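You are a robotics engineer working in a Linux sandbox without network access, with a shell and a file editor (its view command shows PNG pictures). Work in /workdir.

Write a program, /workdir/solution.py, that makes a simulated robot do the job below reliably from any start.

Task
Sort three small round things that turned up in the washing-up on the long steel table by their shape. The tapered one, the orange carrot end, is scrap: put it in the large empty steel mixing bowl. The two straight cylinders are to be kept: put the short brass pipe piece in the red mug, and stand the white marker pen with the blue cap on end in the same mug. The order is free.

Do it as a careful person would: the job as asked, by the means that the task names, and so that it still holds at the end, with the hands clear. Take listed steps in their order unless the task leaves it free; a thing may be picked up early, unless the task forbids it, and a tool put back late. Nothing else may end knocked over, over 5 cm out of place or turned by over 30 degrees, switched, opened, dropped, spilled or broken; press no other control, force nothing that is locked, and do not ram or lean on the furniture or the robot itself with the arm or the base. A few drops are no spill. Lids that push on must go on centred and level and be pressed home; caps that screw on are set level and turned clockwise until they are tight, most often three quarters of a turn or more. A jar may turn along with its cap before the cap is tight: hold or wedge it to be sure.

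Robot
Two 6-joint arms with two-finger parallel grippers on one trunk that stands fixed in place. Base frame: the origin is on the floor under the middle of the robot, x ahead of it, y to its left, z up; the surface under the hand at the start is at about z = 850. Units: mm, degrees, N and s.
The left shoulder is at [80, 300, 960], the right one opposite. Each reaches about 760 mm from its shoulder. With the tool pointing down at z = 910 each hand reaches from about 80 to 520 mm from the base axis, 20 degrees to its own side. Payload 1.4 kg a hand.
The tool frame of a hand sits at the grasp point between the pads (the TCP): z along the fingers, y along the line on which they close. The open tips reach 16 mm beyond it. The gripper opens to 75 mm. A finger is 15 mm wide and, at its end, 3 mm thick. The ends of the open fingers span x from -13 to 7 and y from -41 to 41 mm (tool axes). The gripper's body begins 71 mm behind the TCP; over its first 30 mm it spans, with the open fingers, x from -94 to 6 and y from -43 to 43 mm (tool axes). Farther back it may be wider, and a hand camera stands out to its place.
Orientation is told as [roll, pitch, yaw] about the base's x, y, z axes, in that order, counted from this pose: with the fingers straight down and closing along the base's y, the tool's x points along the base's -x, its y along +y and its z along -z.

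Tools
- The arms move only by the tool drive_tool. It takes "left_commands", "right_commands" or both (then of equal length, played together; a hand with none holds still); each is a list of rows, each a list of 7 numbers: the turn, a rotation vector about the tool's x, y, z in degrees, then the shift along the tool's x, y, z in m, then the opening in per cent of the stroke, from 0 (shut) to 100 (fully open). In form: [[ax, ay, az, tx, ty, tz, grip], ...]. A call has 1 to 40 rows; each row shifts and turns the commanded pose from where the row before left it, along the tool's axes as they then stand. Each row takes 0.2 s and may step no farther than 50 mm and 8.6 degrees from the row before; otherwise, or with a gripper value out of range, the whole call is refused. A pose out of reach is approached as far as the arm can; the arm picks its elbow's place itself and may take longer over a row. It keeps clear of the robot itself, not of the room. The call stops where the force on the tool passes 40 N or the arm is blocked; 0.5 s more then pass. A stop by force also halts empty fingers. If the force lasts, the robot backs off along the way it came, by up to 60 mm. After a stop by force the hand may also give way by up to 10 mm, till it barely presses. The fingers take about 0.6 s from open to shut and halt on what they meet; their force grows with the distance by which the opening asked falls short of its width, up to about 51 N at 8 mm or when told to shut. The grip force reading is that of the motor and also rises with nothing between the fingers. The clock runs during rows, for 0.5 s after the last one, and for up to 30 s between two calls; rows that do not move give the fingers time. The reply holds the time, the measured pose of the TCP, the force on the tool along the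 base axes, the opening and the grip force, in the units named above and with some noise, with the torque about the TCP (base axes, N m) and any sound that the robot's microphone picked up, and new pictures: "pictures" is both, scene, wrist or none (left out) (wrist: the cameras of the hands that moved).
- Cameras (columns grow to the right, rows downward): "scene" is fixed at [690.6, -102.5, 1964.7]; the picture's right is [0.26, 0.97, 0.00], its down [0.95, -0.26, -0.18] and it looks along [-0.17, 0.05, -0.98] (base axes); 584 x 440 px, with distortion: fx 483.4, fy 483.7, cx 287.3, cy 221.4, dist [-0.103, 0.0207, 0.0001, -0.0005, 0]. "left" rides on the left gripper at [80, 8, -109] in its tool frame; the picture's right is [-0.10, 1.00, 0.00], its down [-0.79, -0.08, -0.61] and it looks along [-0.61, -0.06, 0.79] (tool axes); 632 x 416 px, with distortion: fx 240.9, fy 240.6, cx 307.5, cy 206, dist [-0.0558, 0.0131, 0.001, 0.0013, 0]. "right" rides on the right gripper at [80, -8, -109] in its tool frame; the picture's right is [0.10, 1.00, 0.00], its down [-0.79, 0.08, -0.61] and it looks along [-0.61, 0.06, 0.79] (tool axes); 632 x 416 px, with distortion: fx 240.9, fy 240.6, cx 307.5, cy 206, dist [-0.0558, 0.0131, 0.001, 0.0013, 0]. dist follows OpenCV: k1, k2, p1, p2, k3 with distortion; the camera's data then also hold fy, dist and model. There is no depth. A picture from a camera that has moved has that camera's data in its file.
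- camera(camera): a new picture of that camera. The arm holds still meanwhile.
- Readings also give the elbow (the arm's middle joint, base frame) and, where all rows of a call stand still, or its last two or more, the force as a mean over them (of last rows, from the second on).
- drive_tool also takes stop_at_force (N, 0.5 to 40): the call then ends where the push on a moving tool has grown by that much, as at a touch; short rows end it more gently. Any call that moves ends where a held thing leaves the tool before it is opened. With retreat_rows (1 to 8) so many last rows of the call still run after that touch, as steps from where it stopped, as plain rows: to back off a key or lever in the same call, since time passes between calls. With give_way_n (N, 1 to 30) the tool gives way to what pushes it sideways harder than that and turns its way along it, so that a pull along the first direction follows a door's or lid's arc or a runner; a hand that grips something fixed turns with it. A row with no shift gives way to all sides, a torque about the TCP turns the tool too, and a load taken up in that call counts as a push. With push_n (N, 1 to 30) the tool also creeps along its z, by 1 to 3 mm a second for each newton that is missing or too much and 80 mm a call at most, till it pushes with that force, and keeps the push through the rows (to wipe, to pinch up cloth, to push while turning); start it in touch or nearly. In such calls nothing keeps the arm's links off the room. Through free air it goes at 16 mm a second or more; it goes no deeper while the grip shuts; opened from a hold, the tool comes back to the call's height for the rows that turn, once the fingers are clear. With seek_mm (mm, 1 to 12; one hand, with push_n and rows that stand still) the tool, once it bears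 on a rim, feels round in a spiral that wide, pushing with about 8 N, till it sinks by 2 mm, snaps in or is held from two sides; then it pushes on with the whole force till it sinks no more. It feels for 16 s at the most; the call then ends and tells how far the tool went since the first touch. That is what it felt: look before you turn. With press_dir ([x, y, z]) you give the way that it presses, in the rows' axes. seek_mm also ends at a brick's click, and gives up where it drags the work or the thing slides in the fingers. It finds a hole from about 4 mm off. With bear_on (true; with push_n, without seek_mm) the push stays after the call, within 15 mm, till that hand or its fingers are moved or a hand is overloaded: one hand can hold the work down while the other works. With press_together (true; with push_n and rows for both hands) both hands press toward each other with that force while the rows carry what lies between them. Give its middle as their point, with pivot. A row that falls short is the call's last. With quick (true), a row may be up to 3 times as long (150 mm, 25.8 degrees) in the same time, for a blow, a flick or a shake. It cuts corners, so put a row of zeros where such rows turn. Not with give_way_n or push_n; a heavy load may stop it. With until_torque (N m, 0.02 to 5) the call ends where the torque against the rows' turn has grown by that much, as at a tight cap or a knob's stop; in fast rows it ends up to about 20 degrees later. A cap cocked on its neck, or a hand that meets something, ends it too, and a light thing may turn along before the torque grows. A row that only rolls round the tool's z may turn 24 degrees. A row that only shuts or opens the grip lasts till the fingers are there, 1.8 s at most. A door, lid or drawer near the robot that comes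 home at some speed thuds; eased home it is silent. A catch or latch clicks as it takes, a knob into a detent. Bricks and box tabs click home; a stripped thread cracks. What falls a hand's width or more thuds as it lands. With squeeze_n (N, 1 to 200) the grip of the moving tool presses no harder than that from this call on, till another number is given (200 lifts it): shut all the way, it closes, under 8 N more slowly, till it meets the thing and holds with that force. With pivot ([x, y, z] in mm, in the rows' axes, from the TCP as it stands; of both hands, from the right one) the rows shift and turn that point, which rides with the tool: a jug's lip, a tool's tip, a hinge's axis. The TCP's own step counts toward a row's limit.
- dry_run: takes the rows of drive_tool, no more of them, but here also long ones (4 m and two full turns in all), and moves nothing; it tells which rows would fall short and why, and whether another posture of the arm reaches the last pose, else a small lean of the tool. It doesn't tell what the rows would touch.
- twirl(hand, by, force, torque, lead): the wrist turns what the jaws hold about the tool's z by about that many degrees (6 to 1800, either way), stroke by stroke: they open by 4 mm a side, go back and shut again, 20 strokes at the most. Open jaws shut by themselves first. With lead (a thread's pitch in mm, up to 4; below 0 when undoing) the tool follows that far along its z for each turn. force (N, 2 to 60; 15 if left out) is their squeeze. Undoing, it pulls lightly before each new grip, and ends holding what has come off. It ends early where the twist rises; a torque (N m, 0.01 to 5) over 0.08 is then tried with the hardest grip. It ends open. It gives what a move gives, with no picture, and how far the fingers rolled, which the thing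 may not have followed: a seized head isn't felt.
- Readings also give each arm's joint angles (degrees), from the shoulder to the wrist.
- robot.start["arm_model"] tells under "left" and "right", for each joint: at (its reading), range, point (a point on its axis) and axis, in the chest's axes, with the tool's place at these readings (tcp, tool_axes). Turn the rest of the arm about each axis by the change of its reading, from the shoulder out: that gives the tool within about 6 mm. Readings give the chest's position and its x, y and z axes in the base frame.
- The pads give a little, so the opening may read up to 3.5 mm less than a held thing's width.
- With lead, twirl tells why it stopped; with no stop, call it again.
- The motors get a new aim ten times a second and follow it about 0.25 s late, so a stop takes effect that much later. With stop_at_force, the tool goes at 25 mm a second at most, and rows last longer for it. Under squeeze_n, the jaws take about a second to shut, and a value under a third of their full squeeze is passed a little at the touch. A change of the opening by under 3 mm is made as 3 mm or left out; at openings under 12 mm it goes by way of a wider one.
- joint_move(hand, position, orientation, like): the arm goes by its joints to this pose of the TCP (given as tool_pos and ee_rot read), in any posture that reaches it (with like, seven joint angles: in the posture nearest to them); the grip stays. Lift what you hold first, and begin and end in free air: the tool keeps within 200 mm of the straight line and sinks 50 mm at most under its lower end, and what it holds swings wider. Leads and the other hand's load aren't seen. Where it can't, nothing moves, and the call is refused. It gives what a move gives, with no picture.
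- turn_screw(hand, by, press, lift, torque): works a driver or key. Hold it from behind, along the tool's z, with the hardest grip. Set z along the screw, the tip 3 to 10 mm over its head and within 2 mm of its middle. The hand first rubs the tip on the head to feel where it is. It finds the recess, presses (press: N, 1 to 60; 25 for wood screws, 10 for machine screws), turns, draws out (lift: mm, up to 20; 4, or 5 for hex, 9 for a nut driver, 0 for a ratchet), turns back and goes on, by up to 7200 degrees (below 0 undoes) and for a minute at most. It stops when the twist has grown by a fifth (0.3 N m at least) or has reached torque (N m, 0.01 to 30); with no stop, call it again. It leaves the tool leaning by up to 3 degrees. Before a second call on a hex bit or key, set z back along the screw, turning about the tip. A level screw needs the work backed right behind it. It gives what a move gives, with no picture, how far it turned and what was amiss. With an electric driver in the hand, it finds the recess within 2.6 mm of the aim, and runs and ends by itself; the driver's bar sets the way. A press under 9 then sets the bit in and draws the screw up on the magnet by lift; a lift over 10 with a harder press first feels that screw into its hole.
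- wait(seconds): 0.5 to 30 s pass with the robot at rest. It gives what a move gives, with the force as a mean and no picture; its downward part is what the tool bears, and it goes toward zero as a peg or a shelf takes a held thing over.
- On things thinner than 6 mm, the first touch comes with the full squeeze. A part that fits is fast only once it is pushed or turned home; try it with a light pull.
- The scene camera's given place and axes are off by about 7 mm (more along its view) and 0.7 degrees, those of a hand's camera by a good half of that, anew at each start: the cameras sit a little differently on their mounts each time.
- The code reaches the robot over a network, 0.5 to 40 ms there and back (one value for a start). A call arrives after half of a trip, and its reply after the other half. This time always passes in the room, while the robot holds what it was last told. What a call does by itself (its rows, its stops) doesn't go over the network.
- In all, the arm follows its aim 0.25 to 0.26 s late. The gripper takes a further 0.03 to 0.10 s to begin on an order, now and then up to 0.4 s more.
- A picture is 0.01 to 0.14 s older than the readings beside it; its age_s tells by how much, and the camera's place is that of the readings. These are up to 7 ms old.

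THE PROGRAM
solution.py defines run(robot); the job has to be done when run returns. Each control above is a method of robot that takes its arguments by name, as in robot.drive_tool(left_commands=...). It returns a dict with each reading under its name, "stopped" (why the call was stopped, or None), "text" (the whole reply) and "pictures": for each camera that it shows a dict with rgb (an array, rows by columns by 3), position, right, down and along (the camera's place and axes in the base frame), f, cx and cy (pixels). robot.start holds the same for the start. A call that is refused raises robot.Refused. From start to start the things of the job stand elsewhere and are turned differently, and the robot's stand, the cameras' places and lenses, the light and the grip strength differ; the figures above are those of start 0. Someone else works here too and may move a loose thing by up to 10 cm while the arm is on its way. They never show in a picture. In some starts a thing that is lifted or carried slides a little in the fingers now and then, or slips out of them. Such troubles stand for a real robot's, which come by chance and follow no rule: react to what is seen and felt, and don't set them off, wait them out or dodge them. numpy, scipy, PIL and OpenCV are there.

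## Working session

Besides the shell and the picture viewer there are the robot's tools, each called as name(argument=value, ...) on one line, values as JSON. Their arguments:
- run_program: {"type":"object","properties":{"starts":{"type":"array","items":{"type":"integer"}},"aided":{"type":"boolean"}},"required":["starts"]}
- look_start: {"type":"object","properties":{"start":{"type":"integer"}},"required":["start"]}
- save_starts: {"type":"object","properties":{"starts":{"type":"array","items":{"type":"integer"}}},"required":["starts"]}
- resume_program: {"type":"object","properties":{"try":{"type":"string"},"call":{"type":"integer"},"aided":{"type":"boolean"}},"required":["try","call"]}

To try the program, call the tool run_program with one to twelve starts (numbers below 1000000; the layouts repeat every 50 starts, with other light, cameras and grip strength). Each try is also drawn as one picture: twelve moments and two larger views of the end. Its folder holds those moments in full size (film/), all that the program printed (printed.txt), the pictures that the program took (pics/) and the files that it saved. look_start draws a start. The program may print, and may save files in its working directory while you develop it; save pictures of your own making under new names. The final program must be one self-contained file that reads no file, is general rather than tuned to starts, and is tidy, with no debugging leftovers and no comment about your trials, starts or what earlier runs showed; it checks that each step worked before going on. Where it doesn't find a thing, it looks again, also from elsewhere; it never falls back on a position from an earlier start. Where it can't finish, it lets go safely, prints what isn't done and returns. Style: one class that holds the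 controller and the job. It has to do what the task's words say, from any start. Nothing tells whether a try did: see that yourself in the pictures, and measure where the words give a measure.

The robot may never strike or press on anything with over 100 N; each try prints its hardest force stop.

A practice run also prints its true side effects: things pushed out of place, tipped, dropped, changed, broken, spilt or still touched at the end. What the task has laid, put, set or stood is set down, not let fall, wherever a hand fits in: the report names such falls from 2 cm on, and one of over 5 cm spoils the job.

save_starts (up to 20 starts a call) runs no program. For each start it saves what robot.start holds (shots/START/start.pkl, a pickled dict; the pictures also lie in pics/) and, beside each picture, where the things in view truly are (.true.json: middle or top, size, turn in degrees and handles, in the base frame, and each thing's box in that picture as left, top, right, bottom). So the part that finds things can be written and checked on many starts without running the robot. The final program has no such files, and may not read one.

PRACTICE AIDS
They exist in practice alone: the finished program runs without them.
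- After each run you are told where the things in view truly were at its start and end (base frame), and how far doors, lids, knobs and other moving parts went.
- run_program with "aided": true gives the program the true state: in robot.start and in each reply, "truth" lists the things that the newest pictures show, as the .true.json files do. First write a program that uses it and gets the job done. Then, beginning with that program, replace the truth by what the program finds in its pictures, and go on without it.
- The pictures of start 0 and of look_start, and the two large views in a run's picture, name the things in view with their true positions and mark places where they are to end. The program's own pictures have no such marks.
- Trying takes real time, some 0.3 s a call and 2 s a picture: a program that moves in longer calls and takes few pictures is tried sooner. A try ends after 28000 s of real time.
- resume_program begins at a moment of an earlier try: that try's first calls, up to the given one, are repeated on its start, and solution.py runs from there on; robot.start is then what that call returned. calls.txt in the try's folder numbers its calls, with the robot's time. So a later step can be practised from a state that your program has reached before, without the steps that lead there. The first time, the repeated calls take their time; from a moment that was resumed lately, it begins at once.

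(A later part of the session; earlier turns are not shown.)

run_program(starts=[133,81,200,124,104,172,112,123,137,102,134,184], aided=true)

```text
start 133: the program ran to its end; ended at 375 s after 178 calls; force stops 0; side effects: none; picture: runs/033_start133/film.png
truly, at the start (base frame, mm): carrot end middle [540.0, -106.0, 867.0], turned -83.0 degrees; large mixing bowl middle [558.0, -325.0, 908.0], turned -90.0 degrees; brass nipple middle [488.0, -91.0, 870.0], turned -10.0 degrees; mug middle [618.0, 44.0, 896.0], turned -176.0 degrees; marker pen middle [559.0, 181.0, 859.0], turned 49.0 degrees; brass stand middle [762.0, -245.0, 970.0], turned -82.0 degrees; stemmed glass middle [715.0, -505.0, 918.0], turned -90.0 degrees; sanitiser spray middle [550.0, 570.0, 985.0], turned 0.0 degrees; table spoon middle [820.0, -355.0, 1000.0], turned -110.0 degrees; table fork middle [820.0, -366.0, 986.0], turned -96.0 degrees; teaspoon middle [815.0, -391.0, 971.0], turned -86.0 degrees; sanitiser spray trigger middle [513.0, 570.0, 1075.0], turned to -0.0 degrees (shut 0.0, open 20.0); table fork middle [811.0, -402.0, 1004.0], turned -68.0 degrees; table spoon middle [827.0, -398.0, 959.0], turned -65.0 degrees; serving spoon middle [687.0, -599.0, 1004.0], turned 99.0 degrees; teaspoon middle [829.0, -411.0, 990.0], turned -63.0 degrees
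truly, at the end (base frame, mm): carrot end middle [606.0, -303.0, 871.0], turned -54.0 degrees; large mixing bowl middle [558.0, -325.0, 908.0], turned -90.0 degrees; brass nipple middle [643.0, 43.0, 877.0], turned 44.0 degrees; mug middle [615.0, 45.0, 896.0], turned -177.0 degrees; marker pen middle [614.0, 52.0, 924.0], turned -47.0 degrees; sanitiser spray trigger middle [513.0, 570.0, 1075.0], turned to -0.0 degrees (shut 0.0, open 20.0); sanitiser spray middle [550.0, 570.0, 985.0], turned 0.0 degrees; griddle turner middle [573.0, -695.0, 996.0], turned -75.0 degrees; serving spoon middle [634.0, -657.0, 1000.0], turned 119.0 degrees; serving spoon middle [650.0, -622.0, 993.0], turned 136.0 degrees; serving spoon middle [687.0, -599.0, 1004.0], turned 99.0 degrees; serving spoon middle [658.0, -684.0, 997.0], turned 92.0 degrees; long tongs middle [494.0, -677.0, 863.0], turned -77.0 degrees; serving spoon middle [699.0, -625.0, 983.0], turned 75.0 degrees; serving spoon middle [685.0, -707.0, 1000.0], turned -65.0 degrees; tall steel pot middle [691.0, -649.0, 950.0], turned -90.0 degrees
truly, parts that move: sanitiser spray trigger turns from 0 (shut) to 20 (open) degrees: -0 at the start, -0 to -0 on the way, -0 at the end
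[]

start 81: the program ran to its end; ended at 477 s after 241 calls; force stops 0; side effects: none; picture: runs/033_start81/film.png
truly, at the start (base frame, mm): carrot end middle [543.0, -8.0, 867.0], turned 75.0 degrees; large mixing bowl middle [558.0, -275.0, 908.0], turned -90.0 degrees; brass nipple middle [639.0, 14.0, 870.0], turned -60.0 degrees; mug middle [605.0, 126.0, 896.0], turned -93.0 degrees; marker pen middle [643.0, 302.0, 859.0], turned -53.0 degrees; stemmed glass middle [715.0, -455.0, 918.0], turned -90.0 degrees; brass stand middle [762.0, -195.0, 970.0], turned -82.0 degrees; long tongs middle [494.0, -627.0, 863.0], turned -77.0 degrees; teaspoon middle [815.0, -341.0, 971.0], turned -86.0 degrees; table spoon middle [820.0, -305.0, 1000.0], turned -110.0 degrees; serving spoon middle [687.0, -549.0, 1004.0], turned 99.0 degrees; table fork middle [820.0, -316.0, 986.0], turned -96.0 degrees; tongs arm middle [543.0, -640.0, 860.0], turned to -0.0 degrees (shut 0.0, open 14.0); serving spoon middle [650.0, -572.0, 993.0], turned 136.0 degrees; table fork middle [811.0, -352.0, 1004.0], turned -68.0 degrees; griddle turner middle [573.0, -645.0, 996.0], turned -75.0 degrees
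truly, at the end (base frame, mm): carrot end middle [553.0, -275.0, 871.0], turned 45.0 degrees; large mixing bowl middle [558.0, -275.0, 908.0], turned -90.0 degrees; brass nipple middle [610.0, 143.0, 877.0], turned -91.0 degrees; mug middle [604.0, 129.0, 896.0], turned -91.0 degrees; marker pen middle [586.0, 150.0, 924.0], turned -174.0 degrees; sanitiser spray trigger middle [513.0, 620.0, 1075.0], turned to -0.0 degrees (shut 0.0, open 20.0); griddle turner middle [573.0, -645.0, 996.0], turned -75.0 degrees; serving spoon middle [634.0, -607.0, 1000.0], turned 119.0 degrees; sanitiser spray middle [550.0, 620.0, 985.0], turned 0.0 degrees; serving spoon middle [650.0, -572.0, 993.0], turned 136.0 degrees; serving spoon middle [658.0, -634.0, 997.0], turned 92.0 degrees; long tongs middle [494.0, -627.0, 863.0], turned -77.0 degrees; serving spoon middle [687.0, -549.0, 1004.0], turned 99.0 degrees; tongs arm middle [543.0, -640.0, 860.0], turned to -0.0 degrees (shut 0.0, open 14.0); serving spoon middle [699.0, -575.0, 983.0], turned 75.0 degrees; serving spoon middle [685.0, -657.0, 1000.0], turned -66.0 degrees
truly, parts that move: tongs arm turns from 0 (shut) to 14 (open) degrees: -0 at the start, -0 to -0 on the way, -0 at the end; sanitiser spray trigger turns from 0 (shut) to 20 (open) degrees: -0 at the start, -0 to -0 on the way, -0 at the end
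['Setback: the left hand is held up']

start 200: the program ran to its end; ended at 367 s after 173 calls; force stops 0; side effects: none; picture: runs/033_start200/film.png
truly, at the start (base frame, mm): carrot end middle [496.0, -54.0, 867.0], turned 44.0 degrees; large mixing bowl middle [558.0, -275.0, 908.0], turned -90.0 degrees; brass nipple middle [524.0, 16.0, 870.0], turned -145.0 degrees; mug middle [628.0, -21.0, 896.0], turned -164.0 degrees; marker pen middle [593.0, 231.0, 859.0], turned -76.0 degrees; stemmed glass middle [715.0, -455.0, 918.0], turned -90.0 degrees; brass stand middle [762.0, -195.0, 970.0], turned -82.0 degrees; long tongs middle [494.0, -627.0, 863.0], turned -77.0 degrees; teaspoon middle [815.0, -341.0, 971.0], turned -86.0 degrees; table spoon middle [820.0, -305.0, 1000.0], turned -110.0 degrees; serving spoon middle [687.0, -549.0, 1004.0], turned 99.0 degrees; table fork middle [820.0, -316.0, 986.0], turned -96.0 degrees; serving spoon middle [650.0, -572.0, 993.0], turned 136.0 degrees; tongs arm middle [543.0, -640.0, 860.0], turned to -0.0 degrees (shut 0.0, open 14.0); table fork middle [811.0, -352.0, 1004.0], turned -68.0 degrees; griddle turner middle [573.0, -645.0, 996.0], turned -75.0 degrees
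truly, at the end (base frame, mm): carrot end middle [549.0, -288.0, 871.0], turned 21.0 degrees; large mixing bowl middle [558.0, -275.0, 908.0], turned -90.0 degrees; brass nipple middle [657.0, -23.0, 877.0], turned -92.0 degrees; mug middle [628.0, -22.0, 896.0], turned -164.0 degrees; marker pen middle [626.0, -22.0, 924.0], turned 89.0 degrees; sanitiser spray trigger middle [513.0, 620.0, 1075.0], turned to -0.0 degrees (shut 0.0, open 20.0); griddle turner middle [573.0, -645.0, 996.0], turned -75.0 degrees; sanitiser spray middle [550.0, 620.0, 985.0], turned 0.0 degrees; serving spoon middle [634.0, -607.0, 1000.0], turned 119.0 degrees; serving spoon middle [650.0, -572.0, 993.0], turned 136.0 degrees; serving spoon middle [658.0, -634.0, 997.0], turned 92.0 degrees; serving spoon middle [687.0, -549.0, 1004.0], turned 99.0 degrees; long tongs middle [494.0, -627.0, 863.0], turned -77.0 degrees; serving spoon middle [699.0, -575.0, 983.0], turned 75.0 degrees; tongs arm middle [543.0, -640.0, 860.0], turned to -0.0 degrees (shut 0.0, open 14.0); serving spoon middle [685.0, -657.0, 1000.0], turned -66.0 degrees
truly, parts that move: tongs arm turns from 0 (shut) to 14 (open) degrees: -0 at the start, -0 to -0 on the way, -0 at the end; sanitiser spray trigger turns from 0 (shut) to 20 (open) degrees: -0 at the start, -0 to -0 on the way, -0 at the end
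[]

start 124: the program ran to its end; ended at 414 s after 193 calls; force stops 0; side effects: none; picture: runs/033_start124/film.png
truly, at the start (base frame, mm): carrot end middle [488.0, -15.0, 867.0], turned 34.0 degrees; large mixing bowl middle [558.0, -275.0, 908.0], turned -90.0 degrees; brass nipple middle [511.0, 36.0, 870.0], turned 3.0 degrees; mug middle [616.0, 6.0, 896.0], turned -80.0 degrees; marker pen middle [604.0, 262.0, 859.0], turned -112.0 degrees; stemmed glass middle [715.0, -455.0, 918.0], turned -90.0 degrees; brass stand middle [762.0, -195.0, 970.0], turned -82.0 degrees; long tongs middle [494.0, -627.0, 863.0], turned -77.0 degrees; teaspoon middle [815.0, -341.0, 971.0], turned -86.0 degrees; table spoon middle [820.0, -305.0, 1000.0], turned -110.0 degrees; serving spoon middle [687.0, -549.0, 1004.0], turned 99.0 degrees; table fork middle [820.0, -316.0, 986.0], turned -96.0 degrees; tongs arm middle [543.0, -640.0, 860.0], turned to -0.0 degrees (shut 0.0, open 14.0); serving spoon middle [650.0, -572.0, 993.0], turned 136.0 degrees; table fork middle [811.0, -352.0, 1004.0], turned -68.0 degrees; table spoon middle [827.0, -348.0, 959.0], turned -65.0 degrees
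truly, at the end (base frame, mm): carrot end middle [559.0, -277.0, 871.0], turned -13.0 degrees; large mixing bowl middle [558.0, -275.0, 908.0], turned -90.0 degrees; brass nipple middle [627.0, 21.0, 877.0], turned 50.0 degrees; mug middle [617.0, 6.0, 896.0], turned -79.0 degrees; marker pen middle [594.0, 18.0, 924.0], turned 133.0 degrees; griddle turner middle [573.0, -645.0, 996.0], turned -75.0 degrees; serving spoon middle [634.0, -607.0, 1000.0], turned 119.0 degrees; sanitiser spray middle [550.0, 620.0, 985.0], turned 0.0 degrees; serving spoon middle [650.0, -572.0, 993.0], turned 136.0 degrees; serving spoon middle [658.0, -634.0, 997.0], turned 92.0 degrees; long tongs middle [494.0, -627.0, 863.0], turned -77.0 degrees; serving spoon middle [687.0, -549.0, 1004.0], turned 99.0 degrees; tongs arm middle [543.0, -640.0, 860.0], turned to -0.0 degrees (shut 0.0, open 14.0); serving spoon middle [699.0, -575.0, 983.0], turned 75.0 degrees; serving spoon middle [685.0, -657.0, 1000.0], turned -66.0 degrees; serving spoon middle [722.0, -644.0, 996.0], turned -10.0 degrees
truly, parts that move: tongs arm turns from 0 (shut) to 14 (open) degrees: -0 at the start, -0 to -0 on the way, -0 at the end; sanitiser spray trigger turns from 0 (shut) to 20 (open) degrees: -0 at the start, -0 to -0 on the way, -0 at the end
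['Setback: a move of the left arm ended early (stopped in row 4 (left hand): the held thing left the tool; the commanded pose is now the measured one)']

start 104: the program ran to its end; ended at 377 s after 178 calls; force stops 0; side effects: none; picture: runs/033_start104/film.png
truly, at the start (base frame, mm): carrot end middle [514.0, 40.0, 867.0], turned 38.0 degrees; large mixing bowl middle [558.0, -275.0, 908.0], turned -90.0 degrees; brass nipple middle [503.0, 107.0, 870.0], turned 18.0 degrees; mug middle [611.0, 77.0, 896.0], turned -84.0 degrees; marker pen middle [552.0, 207.0, 859.0], turned 128.0 degrees; stemmed glass middle [715.0, -455.0, 918.0], turned -90.0 degrees; brass stand middle [762.0, -195.0, 970.0], turned -82.0 degrees; long tongs middle [494.0, -627.0, 863.0], turned -77.0 degrees; teaspoon middle [815.0, -341.0, 971.0], turned -86.0 degrees; table spoon middle [820.0, -305.0, 1000.0], turned -110.0 degrees; serving spoon middle [687.0, -549.0, 1004.0], turned 99.0 degrees; table fork middle [820.0, -316.0, 986.0], turned -96.0 degrees; tongs arm middle [543.0, -640.0, 860.0], turned to -0.0 degrees (shut 0.0, open 14.0); serving spoon middle [650.0, -572.0, 993.0], turned 136.0 degrees; table fork middle [811.0, -352.0, 1004.0], turned -68.0 degrees; griddle turner middle [573.0, -645.0, 996.0], turned -75.0 degrees
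truly, at the end (base frame, mm): carrot end middle [556.0, -273.0, 871.0], turned 25.0 degrees; large mixing bowl middle [558.0, -275.0, 908.0], turned -90.0 degrees; brass nipple middle [623.0, 87.0, 877.0], turned 78.0 degrees; mug middle [611.0, 77.0, 896.0], turned -84.0 degrees; marker pen middle [591.0, 94.0, 924.0], turned -46.0 degrees; griddle turner middle [573.0, -645.0, 996.0], turned -75.0 degrees; serving spoon middle [634.0, -607.0, 1000.0], turned 119.0 degrees; serving spoon middle [650.0, -572.0, 993.0], turned 136.0 degrees; serving spoon middle [658.0, -634.0, 997.0], turned 92.0 degrees; serving spoon middle [687.0, -549.0, 1004.0], turned 99.0 degrees; long tongs middle [494.0, -627.0, 863.0], turned -77.0 degrees; tongs arm middle [543.0, -640.0, 860.0], turned to -0.0 degrees (shut 0.0, open 14.0); serving spoon middle [699.0, -575.0, 983.0], turned 75.0 degrees; serving spoon middle [685.0, -657.0, 1000.0], turned -66.0 degrees; serving spoon middle [722.0, -644.0, 996.0], turned -10.0 degrees; tall steel pot middle [691.0, -599.0, 950.0], turned -90.0 degrees
truly, parts that move: tongs arm turns from 0 (shut) to 14 (open) degrees: -0 at the start, -0 to -0 on the way, -0 at the end; sanitiser spray trigger turns from 0 (shut) to 20 (open) degrees: -0 at the start, -0 to -0 on the way, -0 at the end
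[]

start 172: the program ran to its end; ended at 380 s after 190 calls; force stops 0; side effects: none; picture: runs/033_start172/film.png
truly, at the start (base frame, mm): carrot end middle [520.0, 83.0, 867.0], turned 91.0 degrees; large mixing bowl middle [608.0, -225.0, 908.0], turned -90.0 degrees; brass nipple middle [626.0, 140.0, 870.0], turned 153.0 degrees; mug middle [662.0, 46.0, 896.0], turned 179.0 degrees; marker pen middle [600.0, 300.0, 859.0], turned -73.0 degrees; long tongs middle [544.0, -577.0, 863.0], turned -77.0 degrees; tongs arm middle [593.0, -590.0, 860.0], turned to -0.0 degrees (shut 0.0, open 14.0); griddle turner middle [623.0, -595.0, 996.0], turned -75.0 degrees
truly, at the end (base frame, mm): carrot end middle [605.0, -223.0, 871.0], turned 67.0 degrees; large mixing bowl middle [608.0, -225.0, 908.0], turned -90.0 degrees; brass nipple middle [690.0, 44.0, 877.0], turned -157.0 degrees; mug middle [663.0, 46.0, 896.0], turned -179.0 degrees; marker pen middle [659.0, 44.0, 924.0], turned 151.0 degrees; griddle turner middle [623.0, -595.0, 996.0], turned -75.0 degrees; serving spoon middle [684.0, -557.0, 1000.0], turned 119.0 degrees; serving spoon middle [700.0, -522.0, 993.0], turned 136.0 degrees; long tongs middle [544.0, -577.0, 863.0], turned -77.0 degrees; serving spoon middle [708.0, -584.0, 997.0], turned 92.0 degrees; tongs arm middle [593.0, -590.0, 860.0], turned to -0.0 degrees (shut 0.0, open 14.0); serving spoon middle [737.0, -499.0, 1004.0], turned 99.0 degrees; serving spoon middle [735.0, -607.0, 1000.0], turned -66.0 degrees; serving spoon middle [749.0, -525.0, 983.0], turned 75.0 degrees; table fork middle [617.0, -815.0, 970.0], turned 103.0 degrees; serving spoon middle [677.0, -717.0, 1014.0],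 turned -77.0 degrees
truly, parts that move: tongs arm turns from 0 (shut) to 14 (open) degrees: -0 at the start, -0 to -0 on the way, -0 at the end; sanitiser spray trigger turns from 0 (shut) to 20 (open) degrees: -0 at the start, -0 to -0 on the way, -0 at the end
[]

start 112: the program ran to its end; ended at 399 s after 185 calls; force stops 0; side effects: none; picture: runs/033_start112/film.png
truly, at the start (base frame, mm): carrot end middle [475.0, 126.0, 867.0], turned -4.0 degrees; large mixing bowl middle [558.0, -225.0, 908.0], turned -90.0 degrees; brass nipple middle [530.0, 171.0, 870.0], turned 159.0 degrees; mug middle [622.0, 48.0, 896.0], turned -116.0 degrees; marker pen middle [502.0, 316.0, 859.0], turned 105.0 degrees; long tongs middle [494.0, -577.0, 863.0], turned -77.0 degrees; tongs arm middle [543.0, -590.0, 860.0], turned to -0.0 degrees (shut 0.0, open 14.0); griddle turner middle [573.0, -595.0, 996.0], turned -75.0 degrees; serving spoon middle [650.0, -522.0, 993.0], turned 136.0 degrees; sanitiser spray middle [550.0, 670.0, 985.0], turned 0.0 degrees; serving spoon middle [634.0, -557.0, 1000.0], turned 119.0 degrees; stemmed glass middle [715.0, -405.0, 918.0], turned -90.0 degrees; serving spoon middle [687.0, -499.0, 1004.0], turned 99.0 degrees; sanitiser spray trigger middle [513.0, 670.0, 1075.0], turned to -0.0 degrees (shut 0.0, open 20.0); tall steel pot middle [691.0, -549.0, 950.0], turned -90.0 degrees; serving spoon middle [658.0, -584.0, 997.0], turned 92.0 degrees
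truly, at the end (base frame, mm): carrot end middle [556.0, -226.0, 871.0], turned -43.0 degrees; large mixing bowl middle [558.0, -225.0, 908.0], turned -90.0 degrees; brass nipple middle [641.0, 62.0, 877.0], turned 117.0 degrees; mug middle [621.0, 48.0, 896.0], turned -115.0 degrees; marker pen middle [610.0, 69.0, 924.0], turned 95.0 degrees; sanitiser spray trigger middle [513.0, 670.0, 1075.0], turned to -0.0 degrees (shut 0.0, open 20.0); griddle turner middle [573.0, -595.0, 996.0], turned -75.0 degrees; serving spoon middle [634.0, -557.0, 1000.0], turned 119.0 degrees; serving spoon middle [650.0, -522.0, 993.0], turned 136.0 degrees; serving spoon middle [658.0, -584.0, 997.0], turned 92.0 degrees; long tongs middle [494.0, -577.0, 863.0], turned -77.0 degrees; sanitiser spray middle [550.0, 670.0, 985.0], turned 0.0 degrees; serving spoon middle [687.0, -499.0, 1004.0], turned 99.0 degrees; serving spoon middle [685.0, -607.0, 1000.0], turned -66.0 degrees; serving spoon middle [699.0, -525.0, 983.0], turned 75.0 degrees; serving spoon middle [722.0, -594.0, 996.0], turned -10.0 degrees
truly, parts that move: tongs arm turns from 0 (shut) to 14 (open) degrees: -0 at the start, -0 to -0 on the way, -0 at the end; sanitiser spray trigger turns from 0 (shut) to 20 (open) degrees: -0 at the start, -0 to -0 on the way, -0 at the end
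['Setback: the pipe has moved']

start 123: the program ran to its end; ended at 372 s after 171 calls; force stops 0; side effects: none; picture: runs/033_start123/film.png
truly, at the start (base frame, mm): carrot end middle [514.0, -44.0, 867.0], turned 64.0 degrees; large mixing bowl middle [558.0, -275.0, 908.0], turned -90.0 degrees; brass nipple middle [529.0, 19.0, 870.0], turned 110.0 degrees; mug middle [619.0, 16.0, 896.0], turned 65.0 degrees; marker pen middle [566.0, 196.0, 859.0], turned 152.0 degrees; stemmed glass middle [715.0, -455.0, 918.0], turned -90.0 degrees; brass stand middle [762.0, -195.0, 970.0], turned -82.0 degrees; long tongs middle [494.0, -627.0, 863.0], turned -77.0 degrees; teaspoon middle [815.0, -341.0, 971.0], turned -86.0 degrees; table spoon middle [820.0, -305.0, 1000.0], turned -110.0 degrees; serving spoon middle [687.0, -549.0, 1004.0], turned 99.0 degrees; table fork middle [820.0, -316.0, 986.0], turned -96.0 degrees; tongs arm middle [543.0, -640.0, 860.0], turned to -0.0 degrees (shut 0.0, open 14.0); serving spoon middle [650.0, -572.0, 993.0], turned 136.0 degrees; table fork middle [811.0, -352.0, 1004.0], turned -68.0 degrees; table spoon middle [827.0, -348.0, 959.0], turned -65.0 degrees
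truly, at the end (base frame, mm): carrot end middle [600.0, -258.0, 871.0], turned 89.0 degrees; large mixing bowl middle [558.0, -275.0, 908.0], turned -90.0 degrees; brass nipple middle [627.0, 3.0, 877.0], turned 128.0 degrees; mug middle [620.0, 17.0, 896.0], turned 67.0 degrees; marker pen middle [594.0, -1.0, 924.0], turned -124.0 degrees; griddle turner middle [573.0, -645.0, 996.0], turned -75.0 degrees; serving spoon middle [634.0, -607.0, 1000.0], turned 119.0 degrees; serving spoon middle [650.0, -572.0, 993.0], turned 136.0 degrees; sanitiser spray middle [550.0, 620.0, 985.0], turned 0.0 degrees; serving spoon middle [658.0, -634.0, 997.0], turned 92.0 degrees; serving spoon middle [687.0, -549.0, 1004.0], turned 99.0 degrees; long tongs middle [494.0, -627.0, 863.0], turned -77.0 degrees; tongs arm middle [543.0, -640.0, 860.0], turned to -0.0 degrees (shut 0.0, open 14.0); serving spoon middle [699.0, -575.0, 983.0], turned 75.0 degrees; serving spoon middle [685.0, -657.0, 1000.0], turned -66.0 degrees; serving spoon middle [722.0, -644.0, 996.0], turned -10.0 degrees
truly, parts that move: tongs arm turns from 0 (shut) to 14 (open) degrees: -0 at the start, -0 to -0 on the way, -0 at the end; sanitiser spray trigger turns from 0 (shut) to 20 (open) degrees: -0 at the start, -0 to -0 on the way, -0 at the end
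[]

start 137: the program ran to its end; ended at 359 s after 171 calls; force stops 0; side effects: none; picture: runs/033_start137/film.png
truly, at the start (base frame, mm): carrot end middle [520.0, -79.0, 867.0], turned 163.0 degrees; large mixing bowl middle [558.0, -325.0, 908.0], turned -90.0 degrees; brass nipple middle [461.0, 76.0, 870.0], turned 13.0 degrees; mug middle [585.0, 27.0, 896.0], turned -158.0 degrees; marker pen middle [548.0, 229.0, 859.0], turned -108.0 degrees; brass stand middle [762.0, -245.0, 970.0], turned -82.0 degrees; stemmed glass middle [715.0, -505.0, 918.0], turned -90.0 degrees; sanitiser spray middle [550.0, 570.0, 985.0], turned 0.0 degrees; table spoon middle [820.0, -355.0, 1000.0], turned -110.0 degrees; sanitiser spray trigger middle [513.0, 570.0, 1075.0], turned to -0.0 degrees (shut 0.0, open 20.0); table fork middle [820.0, -366.0, 986.0], turned -96.0 degrees; teaspoon middle [815.0, -391.0, 971.0], turned -86.0 degrees; table fork middle [811.0, -402.0, 1004.0], turned -68.0 degrees; table spoon middle [827.0, -398.0, 959.0], turned -65.0 degrees; serving spoon middle [687.0, -599.0, 1004.0], turned 99.0 degrees; teaspoon middle [829.0, -411.0, 990.0], turned -63.0 degrees
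truly, at the end (base frame, mm): carrot end middle [602.0, -342.0, 871.0], turned -176.0 degrees; large mixing bowl middle [558.0, -325.0, 908.0], turned -90.0 degrees; brass nipple middle [614.0, 26.0, 877.0], turned 48.0 degrees; mug middle [584.0, 26.0, 896.0], turned -157.0 degrees; marker pen middle [585.0, 19.0, 924.0], turned -82.0 degrees; sanitiser spray trigger middle [513.0, 570.0, 1075.0], turned to -0.0 degrees (shut 0.0, open 20.0); sanitiser spray middle [550.0, 570.0, 985.0], turned 0.0 degrees; griddle turner middle [573.0, -695.0, 996.0], turned -75.0 degrees; serving spoon middle [634.0, -657.0, 1000.0], turned 119.0 degrees; serving spoon middle [650.0, -622.0, 993.0], turned 136.0 degrees; serving spoon middle [687.0, -599.0, 1004.0], turned 99.0 degrees; serving spoon middle [658.0, -684.0, 997.0], turned 92.0 degrees; long tongs middle [494.0, -677.0, 863.0], turned -77.0 degrees; serving spoon middle [699.0, -625.0, 983.0], turned 75.0 degrees; tongs arm middle [543.0, -690.0, 860.0], turned to -0.0 degrees (shut 0.0, open 14.0); serving spoon middle [685.0, -707.0, 1000.0], turned -66.0 degrees
truly, parts that move: sanitiser spray trigger turns from 0 (shut) to 20 (open) degrees: -0 at the start, -0 to -0 on the way, -0 at the end; tongs arm turns from 0 (shut) to 14 (open) degrees: -0 at the start, -0 to -0 on the way, -0 at the end
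[]

start 102: the program ran to its end; ended at 429 s after 206 calls; force stops 0; side effects: none; picture: runs/033_start102/film.png
truly, at the start (base frame, mm): carrot end middle [623.0, -43.0, 867.0], turned 113.0 degrees; large mixing bowl middle [608.0, -275.0, 908.0], turned -90.0 degrees; brass nipple middle [510.0, 107.0, 870.0], turned -148.0 degrees; mug middle [633.0, 57.0, 896.0], turned -17.0 degrees; marker pen middle [586.0, 196.0, 859.0], turned 154.0 degrees; sanitiser spray middle [600.0, 620.0, 985.0], turned 0.0 degrees; sanitiser spray trigger middle [563.0, 620.0, 1075.0], turned to -0.0 degrees (shut 0.0, open 20.0); long tongs middle [544.0, -627.0, 863.0], turned -77.0 degrees; tongs arm middle [593.0, -640.0, 860.0], turned to -0.0 degrees (shut 0.0, open 14.0)
truly, at the end (base frame, mm): carrot end middle [655.0, -257.0, 871.0], turned 131.0 degrees; large mixing bowl middle [608.0, -275.0, 908.0], turned -90.0 degrees; brass nipple middle [631.0, 57.0, 877.0], turned -95.0 degrees; mug middle [634.0, 57.0, 896.0], turned -17.0 degrees; marker pen middle [597.0, 70.0, 924.0], turned 142.0 degrees; sanitiser spray trigger middle [563.0, 620.0, 1075.0], turned to -0.0 degrees (shut 0.0, open 20.0); griddle turner middle [623.0, -645.0, 996.0], turned -75.0 degrees; serving spoon middle [684.0, -607.0, 1000.0], turned 119.0 degrees; sanitiser spray middle [600.0, 620.0, 985.0], turned 0.0 degrees; serving spoon middle [700.0, -572.0, 993.0], turned 136.0 degrees; long tongs middle [544.0, -627.0, 863.0], turned -77.0 degrees; serving spoon middle [708.0, -634.0, 997.0], turned 92.0 degrees; serving spoon middle [737.0, -549.0, 1004.0], turned 99.0 degrees; tongs arm middle [593.0, -640.0, 860.0], turned to -0.0 degrees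 (shut 0.0, open 14.0); serving spoon middle [749.0, -575.0, 983.0], turned 75.0 degrees; serving spoon middle [735.0, -657.0, 1000.0], turned -66.0 degrees
truly, parts that move: sanitiser spray trigger turns from 0 (shut) to 20 (open) degrees: -0 at the start, -0 to -0 on the way, -0 at the end; tongs arm turns from 0 (shut) to 14 (open) degrees: -0 at the start, -0 to -0 on the way, -0 at the end
[]

start 134: the program ran to its end; ended at 473 s after 231 calls; force stops 0; side effects: none; picture: runs/033_start134/film.png
truly, at the start (base frame, mm): carrot end middle [577.0, 22.0, 867.0], turned -116.0 degrees; large mixing bowl middle [608.0, -275.0, 908.0], turned -90.0 degrees; brass nipple middle [578.0, 115.0, 870.0], turned -173.0 degrees; mug middle [695.0, 41.0, 896.0], turned -83.0 degrees; marker pen middle [659.0, 241.0, 859.0], turned -88.0 degrees; sanitiser spray middle [600.0, 620.0, 985.0], turned 0.0 degrees; sanitiser spray trigger middle [563.0, 620.0, 1075.0], turned to -0.0 degrees (shut 0.0, open 20.0); long tongs middle [544.0, -627.0, 863.0], turned -77.0 degrees; tongs arm middle [593.0, -640.0, 860.0], turned to -0.0 degrees (shut 0.0, open 14.0)
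truly, at the end (base frame, mm): carrot end middle [602.0, -276.0, 871.0], turned -146.0 degrees; large mixing bowl middle [608.0, -275.0, 908.0], turned -90.0 degrees; brass nipple middle [695.0, 56.0, 877.0], turned 178.0 degrees; mug middle [691.0, 43.0, 896.0], turned -81.0 degrees; marker pen middle [671.0, 70.0, 924.0], turned 37.0 degrees; sanitiser spray trigger middle [563.0, 620.0, 1075.0], turned to -0.0 degrees (shut 0.0, open 20.0); sanitiser spray middle [600.0, 620.0, 985.0], turned 0.0 degrees; griddle turner middle [623.0, -645.0, 996.0], turned -75.0 degrees; serving spoon middle [684.0, -607.0, 1000.0], turned 119.0 degrees; serving spoon middle [700.0, -572.0, 993.0], turned 136.0 degrees; long tongs middle [544.0, -627.0, 863.0], turned -77.0 degrees; serving spoon middle [708.0, -634.0, 997.0], turned 92.0 degrees; serving spoon middle [737.0, -549.0, 1004.0], turned 99.0 degrees; tongs arm middle [593.0, -640.0, 860.0], turned to -0.0 degrees (shut 0.0, open 14.0); serving spoon middle [749.0, -575.0, 983.0], turned 75.0 degrees; serving spoon middle [735.0, -657.0, 1000.0], turned -66.0 degrees
truly, parts that move: sanitiser spray trigger turns from 0 (shut) to 20 (open) degrees: -0 at the start, -0 to -0 on the way, -0 at the end; tongs arm turns from 0 (shut) to 14 (open) degrees: -0 at the start, -0 to -0 on the way, -0 at the end
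['Setback: the pipe has moved']

start 184: the program ran to its end; ended at 462 s after 232 calls; force stops 0; side effects: none; picture: runs/033_start184/film.png
truly, at the start (base frame, mm): carrot end middle [577.0, 22.0, 867.0], turned -116.0 degrees; large mixing bowl middle [608.0, -275.0, 908.0], turned -90.0 degrees; brass nipple middle [578.0, 115.0, 870.0], turned -173.0 degrees; mug middle [695.0, 41.0, 896.0], turned -83.0 degrees; marker pen middle [659.0, 241.0, 859.0], turned -88.0 degrees; sanitiser spray middle [600.0, 620.0, 985.0], turned 0.0 degrees; long tongs middle [544.0, -627.0, 863.0], turned -77.0 degrees; tongs arm middle [593.0, -640.0, 860.0], turned to -0.0 degrees (shut 0.0, open 14.0)
truly, at the end (base frame, mm): carrot end middle [652.0, -292.0, 871.0], turned -164.0 degrees; large mixing bowl middle [608.0, -275.0, 908.0], turned -90.0 degrees; brass nipple middle [697.0, 54.0, 877.0], turned -108.0 degrees; mug middle [690.0, 48.0, 896.0], turned -86.0 degrees; marker pen middle [672.0, 79.0, 924.0], turned -19.0 degrees; sanitiser spray middle [600.0, 620.0, 985.0], turned 0.0 degrees; griddle turner middle [623.0, -645.0, 996.0], turned -75.0 degrees; serving spoon middle [684.0, -607.0, 1000.0], turned 119.0 degrees; serving spoon middle [700.0, -572.0, 993.0], turned 136.0 degrees; long tongs middle [544.0, -627.0, 863.0], turned -77.0 degrees; serving spoon middle [708.0, -634.0, 997.0], turned 92.0 degrees; serving spoon middle [737.0, -549.0, 1004.0], turned 99.0 degrees; tongs arm middle [593.0, -640.0, 860.0], turned to -0.0 degrees (shut 0.0, open 14.0); serving spoon middle [749.0, -575.0, 983.0], turned 75.0 degrees; serving spoon middle [735.0, -657.0, 1000.0], turned -66.0 degrees; serving spoon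 middle [772.0, -644.0, 996.0], turned -10.0 degrees
truly, parts that move: tongs arm turns from 0 (shut) to 14 (open) degrees: -0 at the start, -0 to -0 on the way, -0 at the end; sanitiser spray trigger turns from 0 (shut) to 20 (open) degrees: -0 at the start, -0 to -0 on the way, -0 at the end
[]
```

```bash
cd /workdir/runs && grep -E "APPROACH|Setback|settle|opening|->" 033_start81/out.txt | cut -c1-230 | sed -n 8,60p; echo; grep -B4 -A8 Setback 033_start124/out.txt | cut -c1-220
```

```text
    settle tol=1.5 n=1 bias=[ 0.6 -1.1 -2.1] miss=[0.  0.3 1.2] rot=[-0.2  0.2 -0.1]
  -> True
[56] opening right 0 -> 31.6 f=10.7
[60] APPROACH right bowl-> sc=16.8 p=[ 551.9 -277.4  873.6] az=-18 tilt=24 way=[-14.1   4.6 124.1] q=[ 3. 40. 75. 42. -7. 21.] op=None yaw=0.0 stroke=None
  -> True
[76] opening right 48 -> 47.6 f=0.0
[88] opening left 52 -> 51.9 f=0.0
[88] APPROACH left pipe->mug sc=6.8 p=[633.2  10.1 891.8] az=6 tilt=54 way=[-38.6  -4.1  52.2] q=[-33.  61.  45.  28.  30. -25.] op=51.6 yaw=0.0 stroke=None
    settle tol=1.5 n=1 bias=[-0.7  0.5 -0.3] miss=[-0.1 -1.   1.2] rot=[-0.2 -0.1  0. ]
  -> True
[100] opening left 0 -> 21.4 f=41.1
[105] APPROACH left mug-> sc=-7.8 p=[616.4 136.2 929.8] az=-24 tilt=48 way=[-14.6   6.5  68.2] q=[-15.  38.  74.  19.  -7.   6.] op=None yaw=0.0 stroke=None
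    settle tol=2.0 n=1 bias=[ 3.1 -0.9  4.5] miss=[-0.4  1.3 -0.2] rot=[-0.1  0.1 -0. ]
  -> True
[118] opening left 28 -> 28.5 f=0.0
[126] opening left 42 -> 42.5 f=0.0
[126] APPROACH left pen->[507.5 375.  -90.    0. ] sc=39.3 p=[626.8 322.7 869.2] az=-54 tilt=42 way=[-18.2  24.9  57.2] q=[  9.  60.  43.  55. -36.  56.] op=42.2 yaw=0.0 stroke=None
    settle tol=1.5 n=2 bias=[-0.2 -0.1  0.3] miss=[-0.3  0.2 -1.3] rot=[ 0.2 -0.1  0.1]
  -> True
[139] opening left 0 -> 16.8 f=29.5
[144] APPROACH left None-> sc=13.0 p=[503.8 344.9 871.3] az=84 tilt=40 way=[ 0.  0. 70.] q=[ -3.  40.  77.  60.  41. -87.] op=None yaw=0.0 stroke=None
  -> True
[156] opening left 33 -> 32.8 f=0.0
[165] opening left 42 -> 42.5 f=0.2
[165] APPROACH left pen->mug sc=16.6 p=[504.8 331.2 868.6] az=-95 tilt=-12 way=[-0.8 -9.  64.4] q=[-6. 41. 77. 62. 13. 89.] op=42.2 yaw=0.0 stroke=None
    settle tol=1.5 n=1 bias=[0.1 0.4 0.3] miss=[-0.4 -1.  -0.4] rot=[ 0.1 -0.   0.2]
  -> True
[178] opening left 0 -> 16.8 f=29.1
[183] opening right 75 -> 74.9 f=0.0
[186] APPROACH left mug-> sc=9.0 p=[585.4 154.  969.3] az=-54 tilt=76 way=[ 22.8 -10.2 105. ] q=[ -3.  27. 102. -19. -47.  16.] op=None yaw=0.0 stroke=None
Setback: the left hand is held up
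[209] opening right 75 -> 74.9 f=0.0
[212] opening right 75 -> 74.9 f=0.1
[213] APPROACH left mug-> sc=10.2 p=[582.1 152.4 968.6] az=6 tilt=76 way=[ 22.8 -10.2 105. ] q=[-24.  23. 111. -28.  30.  -8.] op=None yaw=0.0 stroke=None
  -> True
[230] opening left 33 -> 32.8 f=0.2

[134] t=286 look left gone=[] unsure=[] pen[-3.4  3. ] (0.6s)
    settle tol=1.5 n=0 bias=[-0.6  0.5 -0.8] miss=[ 0.5 -0.9  1.1] rot=[ 0.3 -0.2  0. ]
  -> True
[135] opening left 0 -> 22.6 f=29.8
Setback: a move of the left arm ended early (stopped in row 4 (left hand): the held thing left the tool; the commanded pose is now the measured one)
[138] opening left 28 -> 28.1 f=0.0
    route left n=72 clear=[ 40.  75. 108. 107. 117.  95.  89.  64.  44.  56.  69.] (0.3s)
[144] t=312 look scene gone=[] unsure=[] carrot[-1. -2.] mug[-0.8  1.4] (0.2s)
    mug masses {'pipe': array([15., -3.])} true [ 13.2  -1.7 -19. ]
[144] t=312 look scene gone=[] unsure=[] carrot[-1. -2.] mug[-0.8  1.4] pen[-3.1  3.7] (0.3s)
[144] PLAN (0.3s)
[145] opening left 42 -> 42.1 f=0.0
[145] APPROACH left pen->mug sc=20.3 p=[580.3 208.9 867.3] az=-124 tilt=-30 way=[-12.4 -18.6  61. ] q=[-23.  55.  59.  60.  29. 102.] op=42.2 yaw=0.0 stroke=None
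```

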